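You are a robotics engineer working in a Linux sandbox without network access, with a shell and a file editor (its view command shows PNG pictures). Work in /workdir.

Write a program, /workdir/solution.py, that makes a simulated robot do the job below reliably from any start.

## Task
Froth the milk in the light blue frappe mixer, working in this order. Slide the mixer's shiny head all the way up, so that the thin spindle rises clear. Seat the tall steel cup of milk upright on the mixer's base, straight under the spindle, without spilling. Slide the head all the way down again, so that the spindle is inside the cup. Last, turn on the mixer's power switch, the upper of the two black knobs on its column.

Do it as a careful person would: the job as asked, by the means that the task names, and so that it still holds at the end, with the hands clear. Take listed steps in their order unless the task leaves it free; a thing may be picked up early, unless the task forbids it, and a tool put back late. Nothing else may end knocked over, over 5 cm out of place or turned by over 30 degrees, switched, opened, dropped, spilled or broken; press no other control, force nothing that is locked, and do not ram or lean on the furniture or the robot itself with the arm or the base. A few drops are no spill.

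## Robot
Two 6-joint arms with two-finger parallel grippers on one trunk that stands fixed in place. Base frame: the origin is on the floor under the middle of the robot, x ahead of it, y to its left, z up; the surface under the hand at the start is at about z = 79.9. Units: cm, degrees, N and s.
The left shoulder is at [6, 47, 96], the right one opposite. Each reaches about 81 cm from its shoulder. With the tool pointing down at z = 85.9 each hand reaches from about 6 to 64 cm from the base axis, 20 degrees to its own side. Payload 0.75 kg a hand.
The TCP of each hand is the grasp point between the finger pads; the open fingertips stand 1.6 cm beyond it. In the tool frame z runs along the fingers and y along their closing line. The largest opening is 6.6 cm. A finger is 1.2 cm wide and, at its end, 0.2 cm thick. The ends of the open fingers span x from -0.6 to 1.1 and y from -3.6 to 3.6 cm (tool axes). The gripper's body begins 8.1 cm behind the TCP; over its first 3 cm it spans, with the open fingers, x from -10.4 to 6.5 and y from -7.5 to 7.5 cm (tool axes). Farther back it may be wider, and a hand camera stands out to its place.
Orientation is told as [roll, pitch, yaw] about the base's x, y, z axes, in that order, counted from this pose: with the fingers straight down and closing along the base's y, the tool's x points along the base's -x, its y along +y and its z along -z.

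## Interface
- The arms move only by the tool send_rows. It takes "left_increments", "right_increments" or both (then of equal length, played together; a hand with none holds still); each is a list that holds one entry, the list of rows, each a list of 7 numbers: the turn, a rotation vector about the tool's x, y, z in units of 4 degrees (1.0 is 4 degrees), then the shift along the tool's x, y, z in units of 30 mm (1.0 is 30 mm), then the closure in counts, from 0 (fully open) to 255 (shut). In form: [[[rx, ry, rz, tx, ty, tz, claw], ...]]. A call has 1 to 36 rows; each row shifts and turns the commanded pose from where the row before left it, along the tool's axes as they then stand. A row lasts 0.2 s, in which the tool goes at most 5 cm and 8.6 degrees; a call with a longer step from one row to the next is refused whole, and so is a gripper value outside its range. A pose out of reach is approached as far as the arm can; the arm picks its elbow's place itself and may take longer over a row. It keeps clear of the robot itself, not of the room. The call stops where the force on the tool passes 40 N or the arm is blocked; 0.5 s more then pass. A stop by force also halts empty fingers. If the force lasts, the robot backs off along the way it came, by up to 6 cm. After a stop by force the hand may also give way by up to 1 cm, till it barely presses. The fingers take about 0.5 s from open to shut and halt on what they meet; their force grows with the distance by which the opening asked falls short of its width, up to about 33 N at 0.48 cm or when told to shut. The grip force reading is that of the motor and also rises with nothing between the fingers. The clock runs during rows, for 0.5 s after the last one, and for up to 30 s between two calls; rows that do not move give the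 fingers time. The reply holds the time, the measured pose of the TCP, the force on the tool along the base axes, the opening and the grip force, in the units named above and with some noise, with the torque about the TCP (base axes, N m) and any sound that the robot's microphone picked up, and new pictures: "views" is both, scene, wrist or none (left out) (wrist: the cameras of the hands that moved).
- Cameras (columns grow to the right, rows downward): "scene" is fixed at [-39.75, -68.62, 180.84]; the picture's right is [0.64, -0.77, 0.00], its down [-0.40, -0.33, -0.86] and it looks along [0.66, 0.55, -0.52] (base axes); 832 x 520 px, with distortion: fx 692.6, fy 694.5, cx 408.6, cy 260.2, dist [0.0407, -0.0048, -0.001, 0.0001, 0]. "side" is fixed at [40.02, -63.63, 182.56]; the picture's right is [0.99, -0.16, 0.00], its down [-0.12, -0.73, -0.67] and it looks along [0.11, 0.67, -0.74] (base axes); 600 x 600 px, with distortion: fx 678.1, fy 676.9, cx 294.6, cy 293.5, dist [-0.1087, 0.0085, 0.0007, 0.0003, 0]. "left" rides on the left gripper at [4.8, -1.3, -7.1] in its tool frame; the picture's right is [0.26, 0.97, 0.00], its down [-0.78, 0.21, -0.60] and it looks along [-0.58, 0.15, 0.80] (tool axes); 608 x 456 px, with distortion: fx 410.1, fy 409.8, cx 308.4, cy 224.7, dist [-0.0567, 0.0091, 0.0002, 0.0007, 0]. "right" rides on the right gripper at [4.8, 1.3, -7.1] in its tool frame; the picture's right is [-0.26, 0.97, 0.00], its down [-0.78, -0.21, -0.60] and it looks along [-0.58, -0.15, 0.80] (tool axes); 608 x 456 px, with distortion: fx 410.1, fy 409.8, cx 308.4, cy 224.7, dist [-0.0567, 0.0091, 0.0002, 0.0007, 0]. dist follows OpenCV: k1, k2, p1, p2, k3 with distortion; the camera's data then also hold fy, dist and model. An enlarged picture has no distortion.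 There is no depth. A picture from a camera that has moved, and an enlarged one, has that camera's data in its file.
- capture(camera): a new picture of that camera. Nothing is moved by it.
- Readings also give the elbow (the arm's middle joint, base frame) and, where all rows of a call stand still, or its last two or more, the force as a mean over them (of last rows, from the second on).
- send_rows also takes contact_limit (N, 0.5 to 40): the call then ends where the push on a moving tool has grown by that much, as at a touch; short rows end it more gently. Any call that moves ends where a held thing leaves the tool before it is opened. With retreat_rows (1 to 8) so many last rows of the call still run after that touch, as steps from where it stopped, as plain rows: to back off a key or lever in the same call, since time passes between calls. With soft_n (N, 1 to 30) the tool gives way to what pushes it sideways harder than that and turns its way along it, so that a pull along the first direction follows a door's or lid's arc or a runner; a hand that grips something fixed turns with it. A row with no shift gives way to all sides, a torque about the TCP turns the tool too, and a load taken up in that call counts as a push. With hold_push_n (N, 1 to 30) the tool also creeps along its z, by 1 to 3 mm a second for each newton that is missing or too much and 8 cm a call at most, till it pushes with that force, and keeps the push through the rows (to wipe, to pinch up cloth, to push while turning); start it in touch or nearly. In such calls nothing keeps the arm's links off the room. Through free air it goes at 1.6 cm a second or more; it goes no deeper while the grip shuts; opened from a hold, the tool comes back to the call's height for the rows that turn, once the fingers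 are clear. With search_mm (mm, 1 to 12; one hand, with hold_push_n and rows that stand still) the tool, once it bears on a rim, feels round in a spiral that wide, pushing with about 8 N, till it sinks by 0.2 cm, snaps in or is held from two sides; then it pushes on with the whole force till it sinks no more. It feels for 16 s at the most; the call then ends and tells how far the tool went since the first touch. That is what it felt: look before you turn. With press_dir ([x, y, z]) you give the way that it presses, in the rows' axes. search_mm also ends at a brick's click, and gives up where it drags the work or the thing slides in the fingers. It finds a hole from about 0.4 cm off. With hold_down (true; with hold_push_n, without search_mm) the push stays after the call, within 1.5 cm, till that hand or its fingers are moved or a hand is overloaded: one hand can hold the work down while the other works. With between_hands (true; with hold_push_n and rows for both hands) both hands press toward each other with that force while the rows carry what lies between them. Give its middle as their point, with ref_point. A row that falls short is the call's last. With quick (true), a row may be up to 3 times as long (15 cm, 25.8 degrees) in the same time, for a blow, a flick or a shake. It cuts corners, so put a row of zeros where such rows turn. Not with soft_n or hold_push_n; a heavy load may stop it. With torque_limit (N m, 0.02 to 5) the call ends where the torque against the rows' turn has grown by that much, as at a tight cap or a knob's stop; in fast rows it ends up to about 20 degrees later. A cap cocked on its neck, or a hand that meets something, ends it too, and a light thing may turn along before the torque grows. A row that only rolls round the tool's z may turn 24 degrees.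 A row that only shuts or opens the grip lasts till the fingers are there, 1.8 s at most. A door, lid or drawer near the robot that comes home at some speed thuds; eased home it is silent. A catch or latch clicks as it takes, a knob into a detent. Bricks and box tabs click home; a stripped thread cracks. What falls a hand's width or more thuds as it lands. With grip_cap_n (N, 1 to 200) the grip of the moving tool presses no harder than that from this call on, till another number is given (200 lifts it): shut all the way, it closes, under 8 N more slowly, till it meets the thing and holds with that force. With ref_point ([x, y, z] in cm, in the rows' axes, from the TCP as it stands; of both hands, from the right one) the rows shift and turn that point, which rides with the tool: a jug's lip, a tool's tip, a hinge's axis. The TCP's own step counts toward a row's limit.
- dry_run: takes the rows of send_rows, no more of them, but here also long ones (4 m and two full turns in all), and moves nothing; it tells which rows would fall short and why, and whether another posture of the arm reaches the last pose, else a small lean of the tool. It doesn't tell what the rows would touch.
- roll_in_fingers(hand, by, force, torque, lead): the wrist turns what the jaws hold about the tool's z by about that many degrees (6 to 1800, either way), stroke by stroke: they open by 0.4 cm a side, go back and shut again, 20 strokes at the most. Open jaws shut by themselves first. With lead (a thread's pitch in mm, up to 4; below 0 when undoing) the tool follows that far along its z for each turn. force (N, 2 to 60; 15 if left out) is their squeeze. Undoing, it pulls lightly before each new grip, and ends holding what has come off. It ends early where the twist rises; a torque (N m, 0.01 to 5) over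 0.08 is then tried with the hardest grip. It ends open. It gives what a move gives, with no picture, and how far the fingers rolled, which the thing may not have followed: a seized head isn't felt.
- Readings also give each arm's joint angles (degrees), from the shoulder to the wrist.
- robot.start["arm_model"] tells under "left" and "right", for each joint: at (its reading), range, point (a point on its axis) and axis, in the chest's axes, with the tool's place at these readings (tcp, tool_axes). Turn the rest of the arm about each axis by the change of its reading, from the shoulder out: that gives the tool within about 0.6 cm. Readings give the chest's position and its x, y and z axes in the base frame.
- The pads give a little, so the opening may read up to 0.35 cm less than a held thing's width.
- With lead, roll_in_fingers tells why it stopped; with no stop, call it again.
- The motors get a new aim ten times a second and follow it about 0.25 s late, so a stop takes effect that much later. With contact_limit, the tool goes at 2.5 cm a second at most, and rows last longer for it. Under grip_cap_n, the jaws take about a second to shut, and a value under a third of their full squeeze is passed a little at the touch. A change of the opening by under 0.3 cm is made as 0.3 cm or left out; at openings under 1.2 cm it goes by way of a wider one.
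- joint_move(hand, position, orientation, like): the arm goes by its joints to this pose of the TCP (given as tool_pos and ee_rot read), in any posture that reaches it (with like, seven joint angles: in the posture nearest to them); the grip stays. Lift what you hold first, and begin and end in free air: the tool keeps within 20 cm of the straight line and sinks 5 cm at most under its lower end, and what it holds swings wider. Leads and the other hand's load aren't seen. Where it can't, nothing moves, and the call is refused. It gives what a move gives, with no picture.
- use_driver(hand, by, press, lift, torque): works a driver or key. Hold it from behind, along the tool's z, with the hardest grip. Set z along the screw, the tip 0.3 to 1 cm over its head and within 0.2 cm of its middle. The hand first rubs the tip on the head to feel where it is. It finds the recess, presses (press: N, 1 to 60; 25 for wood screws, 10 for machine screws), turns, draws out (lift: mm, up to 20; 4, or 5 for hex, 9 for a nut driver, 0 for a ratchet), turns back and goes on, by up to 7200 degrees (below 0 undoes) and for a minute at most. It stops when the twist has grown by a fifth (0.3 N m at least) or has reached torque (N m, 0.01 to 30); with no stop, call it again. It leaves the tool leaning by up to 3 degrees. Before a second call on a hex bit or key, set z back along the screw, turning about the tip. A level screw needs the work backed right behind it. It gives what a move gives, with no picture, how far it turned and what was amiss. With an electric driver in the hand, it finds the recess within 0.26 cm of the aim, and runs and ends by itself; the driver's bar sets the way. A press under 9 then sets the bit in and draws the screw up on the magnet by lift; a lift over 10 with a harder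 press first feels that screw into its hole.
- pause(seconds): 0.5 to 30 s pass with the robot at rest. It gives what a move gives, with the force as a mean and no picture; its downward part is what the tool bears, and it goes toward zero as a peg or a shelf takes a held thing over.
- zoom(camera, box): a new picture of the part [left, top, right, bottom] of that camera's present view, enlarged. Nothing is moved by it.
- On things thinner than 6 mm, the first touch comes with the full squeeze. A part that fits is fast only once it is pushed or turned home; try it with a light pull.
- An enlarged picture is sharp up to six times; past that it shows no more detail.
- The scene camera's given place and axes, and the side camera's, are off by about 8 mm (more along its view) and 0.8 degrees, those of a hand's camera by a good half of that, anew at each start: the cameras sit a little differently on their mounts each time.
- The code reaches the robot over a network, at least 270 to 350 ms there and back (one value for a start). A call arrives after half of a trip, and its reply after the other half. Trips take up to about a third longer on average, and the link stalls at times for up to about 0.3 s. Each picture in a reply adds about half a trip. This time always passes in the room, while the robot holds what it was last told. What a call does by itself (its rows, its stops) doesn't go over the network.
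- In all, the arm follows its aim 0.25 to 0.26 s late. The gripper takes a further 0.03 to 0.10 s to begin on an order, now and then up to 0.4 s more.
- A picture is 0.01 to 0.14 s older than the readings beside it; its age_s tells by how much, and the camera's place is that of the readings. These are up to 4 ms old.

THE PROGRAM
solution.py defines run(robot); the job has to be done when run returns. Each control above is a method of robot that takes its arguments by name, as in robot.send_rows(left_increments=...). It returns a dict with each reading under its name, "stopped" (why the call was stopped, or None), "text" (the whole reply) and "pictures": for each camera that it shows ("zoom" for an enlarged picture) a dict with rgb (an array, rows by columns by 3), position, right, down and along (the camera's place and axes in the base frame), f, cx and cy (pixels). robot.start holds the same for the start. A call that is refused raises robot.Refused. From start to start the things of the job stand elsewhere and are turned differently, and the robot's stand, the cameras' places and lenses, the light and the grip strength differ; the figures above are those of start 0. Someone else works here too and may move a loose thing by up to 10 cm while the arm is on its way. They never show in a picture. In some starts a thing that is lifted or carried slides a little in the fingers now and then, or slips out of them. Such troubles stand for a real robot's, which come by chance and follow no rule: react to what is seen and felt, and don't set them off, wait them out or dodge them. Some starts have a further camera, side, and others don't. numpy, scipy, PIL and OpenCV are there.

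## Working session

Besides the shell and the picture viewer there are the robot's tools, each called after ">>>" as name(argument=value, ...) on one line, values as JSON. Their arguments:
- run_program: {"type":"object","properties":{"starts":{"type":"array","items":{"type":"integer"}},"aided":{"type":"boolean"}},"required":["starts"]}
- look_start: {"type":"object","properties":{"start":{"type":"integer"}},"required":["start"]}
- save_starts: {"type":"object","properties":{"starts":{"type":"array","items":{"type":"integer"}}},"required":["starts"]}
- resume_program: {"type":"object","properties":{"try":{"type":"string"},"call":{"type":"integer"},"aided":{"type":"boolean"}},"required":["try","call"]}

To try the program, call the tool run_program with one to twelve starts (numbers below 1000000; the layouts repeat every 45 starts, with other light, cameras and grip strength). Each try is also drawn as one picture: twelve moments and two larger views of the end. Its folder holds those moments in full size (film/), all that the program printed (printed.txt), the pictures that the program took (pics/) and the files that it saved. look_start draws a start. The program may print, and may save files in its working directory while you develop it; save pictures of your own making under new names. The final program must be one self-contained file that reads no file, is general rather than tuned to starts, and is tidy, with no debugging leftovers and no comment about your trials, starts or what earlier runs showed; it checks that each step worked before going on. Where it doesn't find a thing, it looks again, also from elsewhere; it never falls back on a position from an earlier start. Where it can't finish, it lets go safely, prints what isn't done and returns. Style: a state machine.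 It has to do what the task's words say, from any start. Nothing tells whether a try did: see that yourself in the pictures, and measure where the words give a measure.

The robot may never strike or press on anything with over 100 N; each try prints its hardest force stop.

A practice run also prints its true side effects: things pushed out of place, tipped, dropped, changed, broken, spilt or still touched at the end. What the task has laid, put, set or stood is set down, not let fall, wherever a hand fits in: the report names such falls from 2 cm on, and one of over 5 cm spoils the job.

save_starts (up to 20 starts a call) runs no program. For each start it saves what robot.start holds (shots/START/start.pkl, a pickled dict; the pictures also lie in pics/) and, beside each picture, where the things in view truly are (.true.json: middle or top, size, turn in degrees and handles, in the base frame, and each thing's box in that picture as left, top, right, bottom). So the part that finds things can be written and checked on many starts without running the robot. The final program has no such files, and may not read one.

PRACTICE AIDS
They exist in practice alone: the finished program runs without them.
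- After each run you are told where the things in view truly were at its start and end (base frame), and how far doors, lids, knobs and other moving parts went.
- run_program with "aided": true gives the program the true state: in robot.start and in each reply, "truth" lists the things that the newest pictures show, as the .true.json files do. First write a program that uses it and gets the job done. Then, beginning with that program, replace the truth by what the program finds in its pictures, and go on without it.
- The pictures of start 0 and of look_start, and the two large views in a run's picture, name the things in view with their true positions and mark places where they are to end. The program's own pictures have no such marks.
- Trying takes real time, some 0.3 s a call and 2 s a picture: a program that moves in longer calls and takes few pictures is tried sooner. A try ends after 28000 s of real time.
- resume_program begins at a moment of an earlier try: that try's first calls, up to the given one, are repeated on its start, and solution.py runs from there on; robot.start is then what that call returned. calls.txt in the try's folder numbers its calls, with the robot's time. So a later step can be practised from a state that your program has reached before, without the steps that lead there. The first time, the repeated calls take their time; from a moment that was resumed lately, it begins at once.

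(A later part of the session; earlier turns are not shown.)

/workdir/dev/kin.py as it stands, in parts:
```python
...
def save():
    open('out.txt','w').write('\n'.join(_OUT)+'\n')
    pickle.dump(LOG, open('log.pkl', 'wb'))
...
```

View /workdir/runs/044_start2012/film.png

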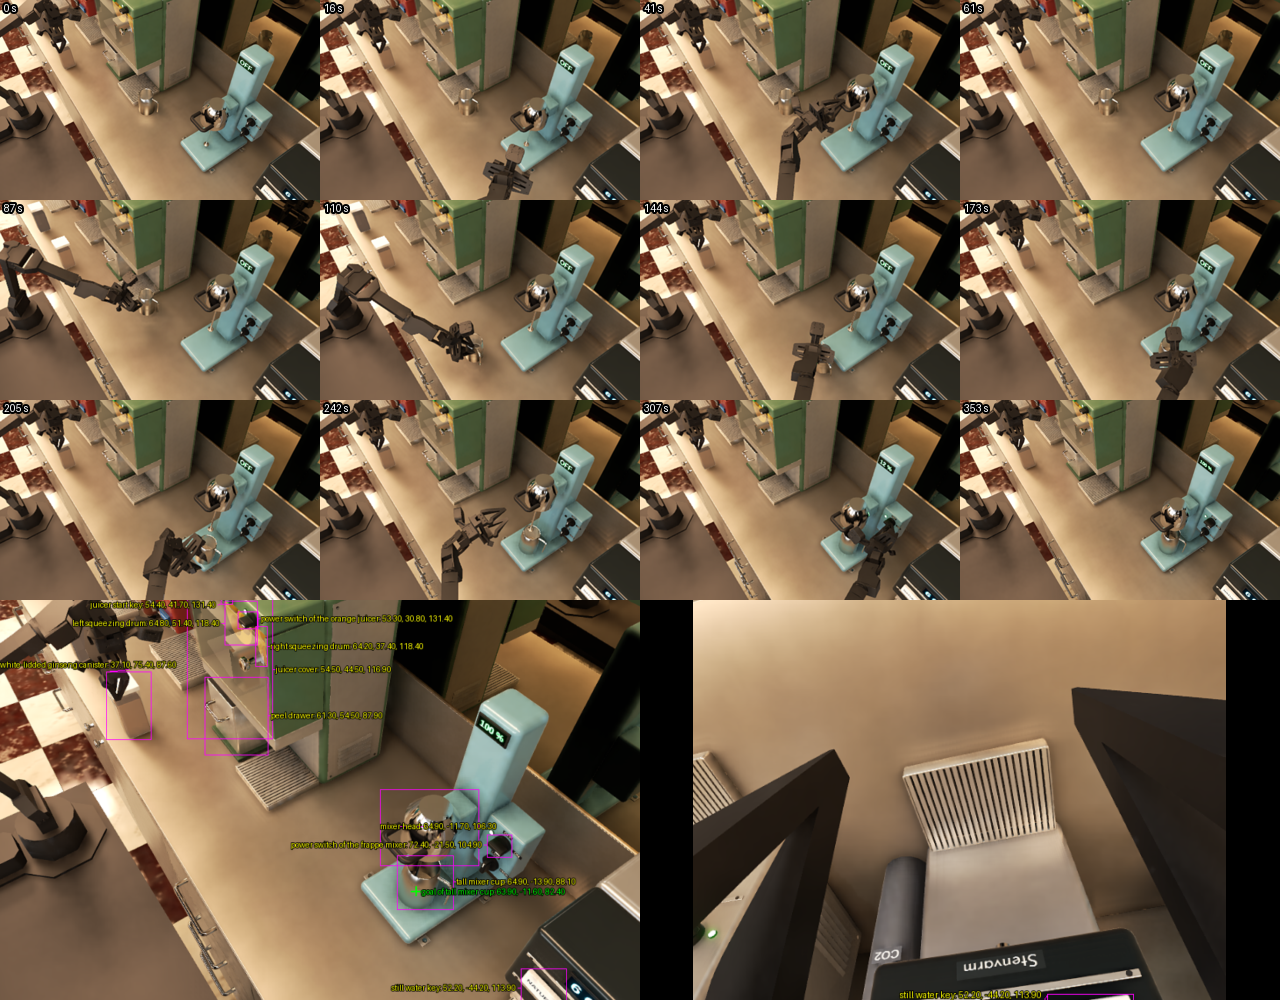

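View /workdir/runs/044_start2002/film.png

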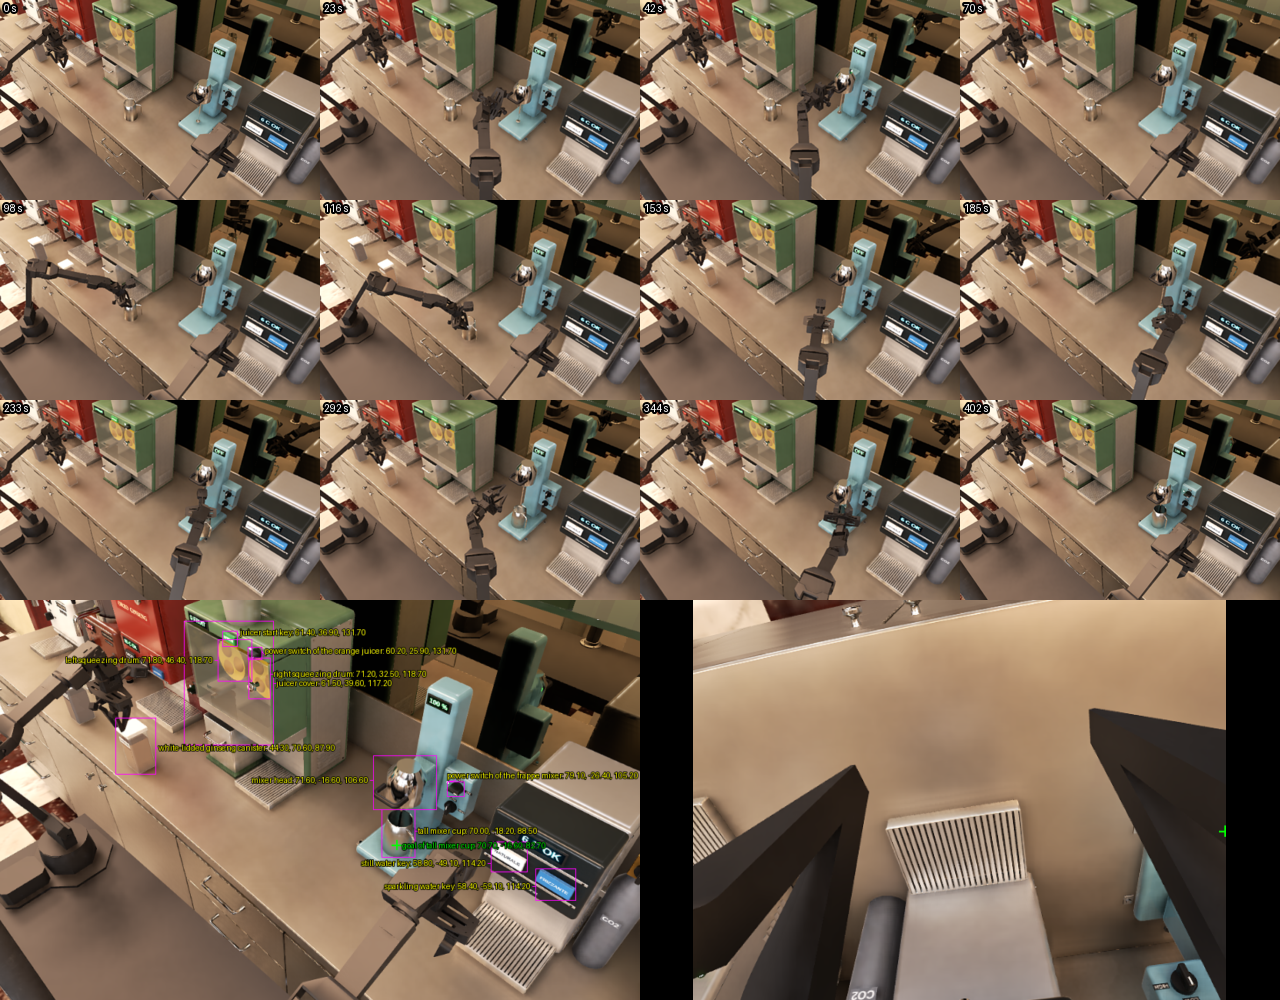

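```bash
cd /workdir && cat build.sh; cat off.py; cat sm.py; cat runs/044_start2012/calls.txt | cut -c1-120 | head -200; ls runs/044_start2012/pics | head -100
```

```text
#!/bin/sh
cd /workdir; cat src/[a-y]_*.py > dev/main.py
if [ "$1" = final ]; then cp dev/main.py solution.py; else cat dev/main.py dev/wrap.py $1 > solution.py; fi
import sys,pickle,json,glob; sys.path.insert(0,'dev')
from main import *
np.set_printoptions(suppress=True,linewidth=200,precision=2)
def fake(s):
    T={}
    for f in glob.glob(f'shots/{s}/**/*.true.json',recursive=True):
        d=json.load(open(f)); d=d if isinstance(d,list) else d['things']
        for t in d: T[t['name']]=t
    d=np.array(T['power switch of the frappe mixer']['pivot'])-T['mixer head']['handles'][0]
    M=frame(turn(EZ,bearing(d)-bearing([18.7,-9.5])),T['mixer cup stand']['top'])
    class R: start=pickle.load(open(f'shots/{s}/start.pkl','rb')); Refused=KeyboardInterrupt; pause=lambda **k:0
    j=Job(R)
    for a in j.arms:
        sign=1 if a.side=='right' else -1
        a.finger_mount=frame(turn(EZ, 90 + sign * 14.85) @ turn(EX, -36.65), (4.8, sign * 1.3, -7.1)); a.expect_mixer(M)
    c=T['tall mixer cup']; j.cup=at(inv(M),np.array(c['centre'])+1.65*heading(c.get('yaw',0))-5.75*EZ); j.cup[2]=-3
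    j.votes[round((c.get('yaw',0)+180-bearing(M[:,0]))%360/3)%120]=9
    j.arm=j.nearest_arm(POWER_KNOB)
    return j
if __name__=='__main__':
  for s in range(45):
    j=fake(s); g=j.plan_bar_grasp(); a=j.arm
    q=np.array([a.joints_for(g(l)) for l in (0,1,11,12)])
    print(s,a.side[0],np.round(g.args),int(a.facing(BAR)),q[0].round(),q[3].round(),(q[1]-q[0])[:3],(q[3]-q[2])[:3])
import sys,re,glob
for d in sorted(glob.glob(f'runs/{sys.argv[1]}*')):
    L=open(d+'/out.txt').read().split('\n')
    C=[m for l in L for m in re.findall(r'C\[([^\]]*)\] t(\d+)',l)]
    H=[float(m) for l in L for m in re.findall(r' H(-?[\d.]+)',l)]
    K=[float(m) for l in L for m in re.findall(r' K(-?[\d.]+)',l)]
    st=[l.split()[2] for l in L if 'stopped' in l or 'blocked' in l]
    W=[re.search(r' w ([\d.]+)',l).group(1) for l in L if 'grip<carry' in l and float(re.search(r' w ([\d.]+)',l).group(1))<2]
    sc=[float(l.split()[1]) for l in L if l.startswith('cups')]
    lf=[' '.join(l.split()[1:]) for l in L if l.startswith('lift')]
    kn=[' '.join(l.split()[1:]) for l in L if l.startswith('knob')]
    last=[l for l in L if l.startswith('cups')]
    print(d[9:],'cup',C[-1][0] if C else '','seen',last[-1][10:] if last else '','tilt',max([int(c[1]) for c in C] or [0]),'H',max(H or [0]),'K',K[-1:] ,'w',W,'minsc',min(sc or [0]),lf,kn,st)
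1 0.2 s capture
2 0.7 s capture
3 1.2 s capture
4 1.9 s capture
5 5.1 s send_rows
6 5.4 s capture
7 8.6 s send_rows
8 8.9 s capture
9 12.8 s send_rows
10 13.1 s capture
11 15.8 s send_rows
12 16.2 s capture
13 20.2 s send_rows
14 21.8 s send_rows
15 23.8 s send_rows
16 25.9 s send_rows
17 27.5 s send_rows
18 29.9 s send_rows
19 32.1 s send_rows
20 34.3 s send_rows
21 36.6 s send_rows
22 38.8 s send_rows
23 41.0 s send_rows
24 43.0 s send_rows
25 44.6 s send_rows
26 46.2 s send_rows
27 48.7 s send_rows
28 53.3 s send_rows
29 55.8 s send_rows
30 56.1 s capture
31 56.7 s zoom
32 57.7 s zoom
33 61.5 s send_rows
34 65.3 s send_rows
35 65.6 s capture
36 69.1 s send_rows
37 69.4 s capture
38 73.5 s send_rows
39 73.8 s capture
40 76.6 s send_rows
41 76.9 s capture
42 80.8 s send_rows
43 81.1 s capture
44 86.5 s send_rows
45 88.1 s send_rows
46 90.6 s send_rows
47 90.9 s capture
48 93.6 s send_rows
49 95.2 s send_rows
50 95.5 s capture
51 97.6 s send_rows
52 97.9 s capture
53 103.8 s send_rows
54 104.1 s capture
55 106.4 s send_rows
56 108.0 s send_rows
57 109.6 s send_rows
58 113.2 s send_rows
59 118.9 s send_rows
60 123.4 s send_rows
61 123.7 s capture
62 126.8 s send_rows
63 128.5 s send_rows
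64 130.9 s send_rows
65 131.2 s capture
66 133.9 s send_rows
67 135.5 s send_rows
68 135.8 s capture
69 137.9 s send_rows
70 139.5 s send_rows
71 139.8 s capture
72 143.7 s send_rows
73 145.3 s send_rows
74 145.6 s capture
75 147.7 s send_rows
76 148.0 s capture
77 151.5 s send_rows
78 151.8 s capture
79 154.1 s send_rows
80 155.7 s send_rows
81 157.4 s send_rows
82 161.0 s send_rows
83 164.6 s send_rows
84 166.2 s send_rows
85 166.6 s capture
86 168.8 s send_rows
87 169.1 s capture
88 173.0 s send_rows
89 174.6 s send_rows
90 177.1 s send_rows
91 178.7 s send_rows
92 180.3 s send_rows
93 180.6 s capture
94 183.3 s send_rows
95 184.9 s send_rows
96 185.2 s capture
97 187.3 s send_rows
98 187.6 s capture
99 189.7 s send_rows
100 190.1 s capture
101 192.3 s send_rows
102 194.2 s send_rows
103 195.8 s send_rows
104 197.4 s send_rows
105 201.2 s send_rows
106 204.7 s send_rows
107 206.3 s send_rows
108 206.6 s capture
109 212.6 s send_rows
110 214.3 s send_rows
111 216.5 s send_rows
112 220.3 s send_rows
113 221.9 s send_rows
114 223.5 s send_rows
115 225.3 s send_rows
116 227.0 s send_rows
117 229.6 s send_rows
118 234.8 s send_rows
119 236.5 s send_rows
120 236.8 s capture
121 242.2 s send_rows
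122 243.8 s send_rows
123 245.8 s send_rows
124 247.9 s send_rows
125 249.5 s send_rows
126 251.7 s send_rows
127 253.9 s send_rows
128 256.2 s send_rows
129 258.4 s send_rows
130 260.7 s send_rows
131 262.7 s send_rows
132 264.4 s send_rows
133 266.0 s send_rows
134 268.4 s send_rows
135 272.2 s send_rows
136 274.3 s send_rows
137 274.6 s capture
138 276.5 s send_rows
139 276.8 s capture
140 279.8 s send_rows
141 280.1 s capture
142 282.2 s send_rows
143 290.5 s send_rows
144 291.8 s send_rows
145 294.0 s send_rows
146 295.6 s send_rows
147 298.2 s send_rows
148 299.9 s send_rows
149 301.5 s send_rows
150 307.3 s send_rows
151 308.9 s send_rows
152 310.5 s send_rows
153 313.4 s send_rows
154 321.8 s send_rows
155 326.6 s send_rows
156 329.1 s send_rows
157 329.4 s capture
158 337.4 s send_rows
159 353.3 s pause
000_left.json
000_left.png
000_right.json
000_right.png
000_scene.json
000_scene.png
000_side.json
000_side.png
001_left.json
001_left.png
002_right.json
002_right.png
003_scene.json
003_scene.png
004_side.json
004_side.png
006_right.json
006_right.png
009_right.json
009_right.png
011_right.json
011_right.png
014_right.json
014_right.png
038_right.json
038_right.png
039_zoom.json
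039_zoom.png
040_zoom.json
040_zoom.png
044_left.json
044_left.png
047_left.json
047_left.png
049_left.json
049_left.png
052_left.json
052_left.png
054_left.json
054_left.png
059_left.json
059_left.png
063_left.json
063_left.png
065_left.json
065_left.png
068_left.json
068_left.png
077_right.json
077_right.png
082_right.json
082_right.png
086_right.json
086_right.png
089_right.json
089_right.png
093_right.json
093_right.png
095_right.json
095_right.png
098_right.json
098_right.png
106_right.json
106_right.png
108_right.json
108_right.png
115_right.json
115_right.png
119_right.json
119_right.png
121_right.json
121_right.png
123_right.json
123_right.png
133_right.json
133_right.png
147_right.json
147_right.png
167_right.json
167_right.png
169_right.json
169_right.png
171_right.json
171_right.png
190_right.json
190_right.png
```

```bash
cd /workdir && python3 -c "
from PIL import Image
ns=['133','147','167','169','171','190']
ims=[Image.open(f'runs/044_start2012/pics/{n}_right.png') for n in ns]
w,h=ims[0].size
M=Image.new('RGB',(w*3,h*2))
for i,m in enumerate(ims): M.paste(m,(i%3*w,i//3*h))
M.save('/tmp/m2012.png')
"; cat src/c_vision.py
```

```text
# ---------------------------------------------------------------------------- seeing

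def blur(image, sigma):
    return cv2.GaussianBlur(image, (0, 0), sigma)


def sample(image, pixels):
    grid = pixels.reshape(-1, pixels.shape[-2], 2).astype(np.float32)
    values = cv2.remap(image, np.clip(grid, -9, 9999), None, cv2.INTER_LINEAR)
    return values.reshape(pixels.shape[:-1] + image.shape[2:])


class View:
    """An undistorted picture. Its pose is the camera's place, at first in the robot's base frame."""

    def __init__(self, picture):
        self.focal = np.array([picture["f"], picture.get("fy", picture["f"])], float)
        self.centre = np.array([picture["cx"], picture["cy"]], float)
        rgb = np.asarray(picture["rgb"], np.float32)
        self.size = rgb.shape[1::-1]
        if picture.get("dist") is not None:
            lens = np.vstack([np.c_[np.diag(self.focal), self.centre], EZ])
            maps = cv2.initUndistortRectifyMap(lens, np.array(picture["dist"], float), None, lens,
                                               self.size, cv2.CV_32FC1)
            rgb = cv2.remap(rgb, *maps, cv2.INTER_LINEAR, borderMode=cv2.BORDER_REPLICATE)
        self.rgb = blur(rgb, 0.7)
        axes = np.c_[picture["right"], picture["down"], picture["along"]]
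        self.pose = frame(Rotation.from_matrix(axes).as_matrix(), picture["position"])
        self.free = np.ones(rgb.shape[:2], np.float32)

    @property
    def eye(self):
        return self.pose[:3, 3]

    def project(self, points, pose=None):
        pose = self.pose if pose is None else pose
        local = (points - pose[:3, 3]) @ pose[:3, :3]
        return local[..., :2] / np.maximum(local[..., 2:], 0.3) * self.focal + self.centre

    def across(self, normals):
        """The normals in the picture of planes through the eye."""
        return unit((normals @ self.pose[:3, :3])[..., :2])

    def pixels_per_cm(self, point):
        return self.focal[0] / norm(point - self.eye)

    def on_level(self, pixel, height):
        ray = self.pose[:3, :3] @ np.r_[(pixel - self.centre) / self.focal, 1]
        return self.eye + ray * (height - self.eye[2]) / min(ray[2], -0.05)

    def mask_fingers(self, mount, opening):
        mask = np.zeros(self.free.shape, np.uint8)
        for hull in FINGER_HULLS:
            for corners in both_fingers(hull, opening):
                cv2.fillConvexPoly(mask, cv2.convexHull(self.project(corners, mount).astype(np.int32)), 1)
        self.free = 1 - cv2.dilate(mask, np.ones((7, 7), np.uint8)).astype(np.float32)

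    def paint(self):
        """How surely each pixel is light blue, and a linear shade that places its edges."""
        red, green, blue = cv2.split(self.rgb)
        cyan = (green + blue) / 2
        hue = np.log((cyan + 20) / (red + 20))
        level = np.clip(0.5 + hue / 0.24, 0, 1) * np.clip((blue - 25) / 40, 0, 1)
        return level * np.clip((blue / (green + 1) - 0.7) / 0.12, 0, 1), 1.1 * cyan - red

    def darkness(self):
        return np.clip((130 - self.rgb.max(-1)) / 70, 0, 1), -self.rgb.mean(-1)

    def grain(self, sigma):
        """The edges' direction as a vector of twice their angle, and their energy."""
        shade = np.log(self.rgb + 30)
        gy, gx = np.gradient(shade, axis=(0, 1))
        xx, yy, xy = (blur(g.mean(-1), sigma) for g in (gx * gx, gy * gy, gx * gy))
        return np.dstack([xx - yy, 2 * xy]), xx + yy


def doubled(normals):
    x, y = normals[..., 0], normals[..., 1]
    return np.stack([x * x - y * y, 2 * x * y], -1)


def softened(residuals, scale):
    """Residuals in which outliers count for little."""
    return np.sign(residuals) * scale * np.sqrt(np.log1p((residuals / scale) ** 2))


def slide_outline(view, level, points, normals, reach):
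    """The pixels of the outline once it is shifted, rolled and scaled onto the level's edges."""
    slope = np.dstack(np.gradient(blur(level, 4))[::-1]) * view.free[..., None]
    steps = np.arange(-reach, reach + 1, 4)
    shifts = np.stack(np.meshgrid(steps, steps), -1).reshape(-1, 1, 2)
    pixels, across = view.project(points), view.across(normals)
    middle = np.clip(pixels, 0, view.size).mean(0)
    best, best_score = pixels, -np.inf
    for roll, scale in itertools.product((-6, -3, 0, 3, 6), (0.9, 0.95, 1, 1.05, 1.1)):
        tries = scale * (pixels - middle) @ turn(EZ, roll)[:2, :2] + middle + shifts
        scores = -np.einsum("ijk,jk->i", sample(slope, tries), across)
        if scores.max() > best_score:
            best, best_score = tries[scores.argmax()], scores.max()
    return best


def peaks(offsets, strength):
    """The index and the interpolated offset of each row's maximum."""
    index = np.clip(strength.argmax(1), 1, len(offsets) - 2)
    a, b, c = (strength[np.arange(len(index)), index + k] for k in (-1, 0, 1))
    part = np.clip((c - a) / np.maximum(2 * b - a - c, 1e-9), -1, 1) / 2
    return index, offsets[index] + part * (offsets[1] - offsets[0])


def fit_outline(view, layers, outline, spread, reach):
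    """Correct the view's pose till the outline lies on the edges of the layers.

    The columns of spread are the pose's likely errors, as twists in the outline's frame. Gives the
    number and share of the points that match, and the weights (information) of the fitted twist.
    """
    level, shade = layers
    start, x = view.pose, np.zeros(spread.shape[1] + 1)

    def pose(x):
        return twist(spread @ x[:-1]) @ start

    points, normals = outline(view.eye)
    near = sample(view.free, view.project(points)) > 0 if len(points) else np.zeros(0, bool)
    if near.sum() < 15:
        return 0, 0.0, None
    if reach:
        slid = slide_outline(view, level, points, normals, reach)[near]
        x = least_squares(lambda x: np.r_[(view.project(points[near], pose(x)) - slid).ravel() / 20, x], x).x
        view.pose = pose(x)
    for width in (10, 6, 3):
        points, normals = outline(view.eye)
        offsets = np.arange(-width - 2, width + 2.1, 0.5)
        pixels, across = view.project(points), view.across(normals)
        lines = pixels[:, None] + offsets[:, None] * across[:, None]
        levels, shades = sample(level, lines), sample(shade, lines)
        drop = levels[:, :-8] - levels[:, 8:]
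        steep = np.maximum(shades[:, 3:-5] - shades[:, 5:-3], 0)
        index, offset = peaks(offsets[4:-4], steep * np.clip(drop, 0, 0.6))
        visible = sample(view.free, lines).min(1) > 0.99
        found = visible & (drop[np.arange(len(index)), index] > 0.25)
        edges, points, across = (pixels + offset[:, None] * across)[found], points[found], across[found]

        def misses(camera):
            return ((view.project(points, camera) - edges) * across).sum(1)

        x = least_squares(lambda x: np.r_[softened(misses(pose(x)) + x[-1] / 2, width / 4), x], x).x
        view.pose = pose(x)
    rest = misses(view.pose)
    good = abs(rest + x[-1] / 2) < 1.3
    slopes = np.array([(misses(twist(step) @ view.pose) - rest)[good] for step in np.eye(6) / 100]) * 100
    return good.sum(), good.sum() / max(visible.sum(), 1), slopes @ slopes.T / 6


def fit_mount(picture, side):
    """The hand camera's true pose in the tool's frame, from where it sees the open fingers."""
    sign = 1 if side == "right" else -1
    view = View(picture)
    view.pose = frame(turn(EZ, 90 + sign * 14.85) @ turn(EX, -36.65), (4.8, sign * 1.3, -7.1))
    spread = np.kron(np.eye(2), view.pose[:3, :3]) * [0.3, 0.3, 0.5, 0.2, 0.2, 0.2]
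    _, share, _ = fit_outline(view, view.darkness(), finger_outline, spread, 48)
    return view.pose, share


def fit_mixer(view, mixer, reach, tilt):
    """Improve a guess of the mixer's pose in the base frame; gives the points that match, and it."""
    camera, view.pose = view.pose, inv(mixer) @ view.pose
    count, share, _ = fit_outline(view, view.paint(), lambda eye: mixer_outline(eye, head_boxes(0)),
                                  np.diag([12, 12, 0.4 + tilt, tilt, tilt, 8]), reach)
    mixer, view.pose = camera @ inv(view.pose), camera
    return count if share > 0.4 else 0, mixer


def locate_mixer(view, tilt=0.3):
    """The mixer's pose in the base frame, tried at each large light blue patch, or None."""
    mask = (blur(view.paint()[0], 2) > 0.6).astype(np.uint8)
    _, _, stats, centres = cv2.connectedComponentsWithStats(cv2.dilate(mask, np.ones((7, 7), np.uint8)))
    height = COUNTER_ABOVE_FLOOR - COUNTER
    places = [view.on_level(centres[k], height + 17) - [9, 0, 17]
              for k in 1 + np.argsort(-stats[1:, cv2.CC_STAT_AREA])[:8]]
    best, most = None, 60
    for place in [p for p in places if 20 < p[0] < 120 and abs(p[1]) < 110][:3]:
        for yaw in (0, -20, 20):
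            _, mixer = fit_mixer(view, frame(turn(EZ, yaw), place), 80, tilt)
            count, mixer = fit_mixer(view, mixer, 12, tilt)
            if count > most:
                best, most = mixer, count
            if most > 130:
                return best
    return best


def upright(pose, height):
    return frame(turn(EZ, bearing(pose[:, 0])), (*pose[:2, 3], height))


def cup_outline(eye, feet):
    """Points and tangents for cups that stand at these feet: the rim (32), foot and sides."""
    facing = np.degrees(np.arctan2(eye[1] - feet[:, 1], eye[0] - feet[:, 0]))[:, None]
    angle = facing + np.r_[np.arange(32) * 11.25, np.linspace(-70, 70, 9), [-85] * 4, [85] * 4]
    radius = np.r_[[RIM_RADIUS] * 32, [CUP_RADIUS] * 9, [4, 4, 3.8, 3.6] * 2]
    height = np.r_[[CUP_HEIGHT] * 32, [0.1] * 9, [1, 2.5, 8.5, 10] * 2]
    points = feet[:, None] + radius[:, None] * heading(angle) + height[:, None] * EZ
    tangents = heading(angle + 90)
    tangents[:, 41:] = EZ
    return points, tangents


def support(places):
    """The height of what a cup would stand on at these places."""
    places = np.asarray(places)[..., :2]
    return np.where(((places > BASE[0, :2]) & (places < BASE[1, :2])).all(-1), 0.0, COUNTER)


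def line_scores(view, field, points, tangents):
    """How well the edges in the picture run along these tangents, from -1 to 1, and which are seen."""
    pixels = view.project(points)
    across = view.across(np.cross(tangents, points - view.eye))
    return (sample(field, pixels) * doubled(across)).sum(-1), sample(view.free, pixels)


def edge_field(view, sigma, contrast):
    direction, energy = view.grain(sigma)
    return direction / (energy + contrast ** 2 / sigma)[..., None]


def cup_scores(view, field, feet):
    scores, seen = line_scores(view, field, *cup_outline(view.eye, feet))
    ends = np.r_[6:11, 22:27]
    rim = (scores * seen)[:, :32].sum(1) / np.maximum(seen[:, :32].sum(1), 26)
    rim_ends = (scores * seen)[:, ends].sum(1) / np.maximum(seen[:, ends].sum(1), 7)
    body = ((scores * seen)[:, 32:].sum(1) + 0.5) / (seen[:, 32:].sum(1) + 2)
    return 0.5 * rim + 0.25 * rim_ends + 0.25 * body


def fit_rim(view, foot):
    """The foot of an upright cup, moved on its level till its rim fits the picture."""
    scale = view.pixels_per_cm(foot + EZ * CUP_HEIGHT)
    direction, _ = view.grain(np.clip(0.08 * scale, 0.8, 3))
    points, tangents = (a[0, :32] for a in cup_outline(view.eye, foot[None]))
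    x = np.zeros(2)
    for width in np.maximum(np.array([0.5, 0.3, 0.2]) * scale, 2):
        pixels = view.project(points + [*x, 0])
        across = view.across(np.cross(tangents, points - view.eye))
        offsets = np.linspace(-width, width, 21)
        lines = pixels[:, None] + offsets[:, None] * across[:, None]
        _, offset = peaks(offsets, (sample(direction, lines) * doubled(across)[:, None]).sum(-1))
        edges = pixels + offset[:, None] * across
        across = across * (sample(view.free, lines).min(1, keepdims=True) > 0.99)
        x = least_squares(lambda x: np.r_[softened(
            ((view.project(points + [*x, 0]) - edges) * across).sum(1), width / 2) / 2, x], x).x
    return foot + [*x, 0]


def find_cups(view, area, count=1):
    """The likeliest feet of the cup within an area (two corners), each with a score up to 1."""
    scale = view.pixels_per_cm(np.r_[np.mean(area, 0), CUP_HEIGHT + COUNTER])
    grid = np.stack(np.meshgrid(*(np.arange(a, b, 0.4) for a, b in zip(*area))), -1).reshape(-1, 2)
    feet = np.c_[grid, support(grid)]
    field = edge_field(view, np.clip(0.2 * scale, 1, 4), 0.03)
    batches = np.array_split(feet, 1 + len(feet) // 4000)
    scores = np.concatenate([cup_scores(view, field, batch) for batch in batches])
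    field = edge_field(view, np.clip(0.1 * scale, 0.8, 2.5), 0.03)
    found = []
    for _ in range(count + 2):
        foot = feet[scores.argmax()]
        scores[norm(feet - foot, axis=1) < 2.5] = -1
        foot = fit_rim(view, foot)
        found.append((cup_scores(view, field, foot[None])[0], foot))
    return sorted(found, key=lambda cup: -cup[0])[:count]


def spindle_in_cup(view):
    score, foot = find_cups(view, square((0, 0), 3))[0]
    return score > 0.55 and norm(foot) < 1.5


def rim_drop(view, pinch, foot):
    """How far the rim of a cup, pinched with its foot here, has slid down since; with a score."""
    angle = bearing(view.eye - foot) + np.linspace(-60, 60, 40)
    near_rim = foot + RIM_RADIUS * heading(angle) + CUP_HEIGHT * EZ
    tries = np.array(list(itertools.product(np.arange(-0.8, 2.5, 0.05), range(-4, 17), range(-12, 13, 4))))
    turns = turn(tries[:, 1:] @ [heading(bearing(foot - pinch) - 90), EZ], 1).transpose(0, 2, 1)
    points = (near_rim - pinch) @ turns + pinch - tries[:, :1, None] * EZ
    scores, seen = line_scores(view, edge_field(view, 3, 0.03), points, heading(angle + 90) @ turns)
    oddness = norm((tries - [0, 6, 0]) / [2, 4, 5], axis=1) ** 2
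    scores = (scores * seen).sum(1) / (seen.sum(1) + 4) - 0.01 * oddness
    return scores.max(), tries[scores.argmax(), 0]


def handle_votes(view, foot):
    """For each of HANDLE_ANGLES, how much the picture speaks for the cup's handle pointing there."""
    radius = np.r_[np.linspace(4.0, 6.2, 8), [6.8] * 8]
    height = np.r_[[10.2] * 8, np.linspace(3.2, 9.0, 8)]
    outward = heading(HANDLE_ANGLES)[:, None]
    points = foot + radius[:, None] * outward + height[:, None] * EZ
    tangents = np.where((radius < 6.5)[:, None], outward, EZ)
    field = edge_field(view, np.clip(0.25 * view.pixels_per_cm(foot + 9 * EZ), 1, 6), 0.06)
    scores, seen = line_scores(view, field, points, tangents)
    rays = points[..., None, :] + np.arange(1, 16)[:, None] * unit(view.eye - points)[..., None, :] - foot
    hidden = ((norm(rays[..., :2], axis=-1) < CUP_RADIUS) & (rays[..., 2] < CUP_HEIGHT)).any(-1)
    return ((scores - 0.25) * seen * ~hidden).sum(1)


def head_lift(view):
    """How far the head stands above its lowest place, with a score up to 1."""
    corners = BAR + np.array([[4.5, -3.5, 0], [0, -3.5, 0], [0, 3.5, 0], [4.5, 3.5, 0]])
    core = np.vstack([np.linspace(a, b, n + 2)[1:-1] for a, b, n in zip(corners, corners[1:], (4, 8, 4))])
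    along = np.repeat([EX, EY, EX], (4, 8, 4), 0)
    ring = bearing(view.eye) + np.linspace(-70, 70, 12)
    field = edge_field(view, 1.2, 0.04)
    dark = np.clip((150 - view.rgb.max(-1)) / 60, 0, 1)
    best = (0.0, 0.0)
    for lift in np.arange(-1, HEAD_TRAVEL + 1, 0.05):
        centre = core + EZ * lift
        side = 0.7 * unit(np.cross(along, centre - view.eye))
        points = np.vstack([centre + side, centre - side, 5 * heading(ring) + EZ * (20 + lift)])
        scores, seen = line_scores(view, field, points, np.vstack([along, along, heading(ring + 90)]))
        score = (scores * seen).sum() / max(seen.sum(), 30) * sample(dark, view.project(centre)).mean()
        best = max(best, (score, lift))
    return best


def knob_angle(view):
    """How far the power knob's white stripe is turned clockwise from upright, with its contrast."""
    angles = np.arange(-40, 131, 2)
    stripe = np.roll(heading(angles + 90), 1, -1)[:, None] * np.linspace(0.5, 1.3, 6)[:, None]
    across = unit(np.cross(EX, stripe))
    shade = view.rgb.min(-1) * view.free
    best = (0.0, 0.0)
    for shift in itertools.product([-2.25], *[np.linspace(-0.2, 0.2, 11)] * 2):
        on, left, right = (sample(shade, view.project(POWER_KNOB + shift + stripe + k * across))
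                           for k in (0, -0.3, 0.3))
        contrast = (on - np.maximum(left, right)).mean(1)
        best = max(best, (contrast.max(), angles[contrast.argmax()]))
    return best
```

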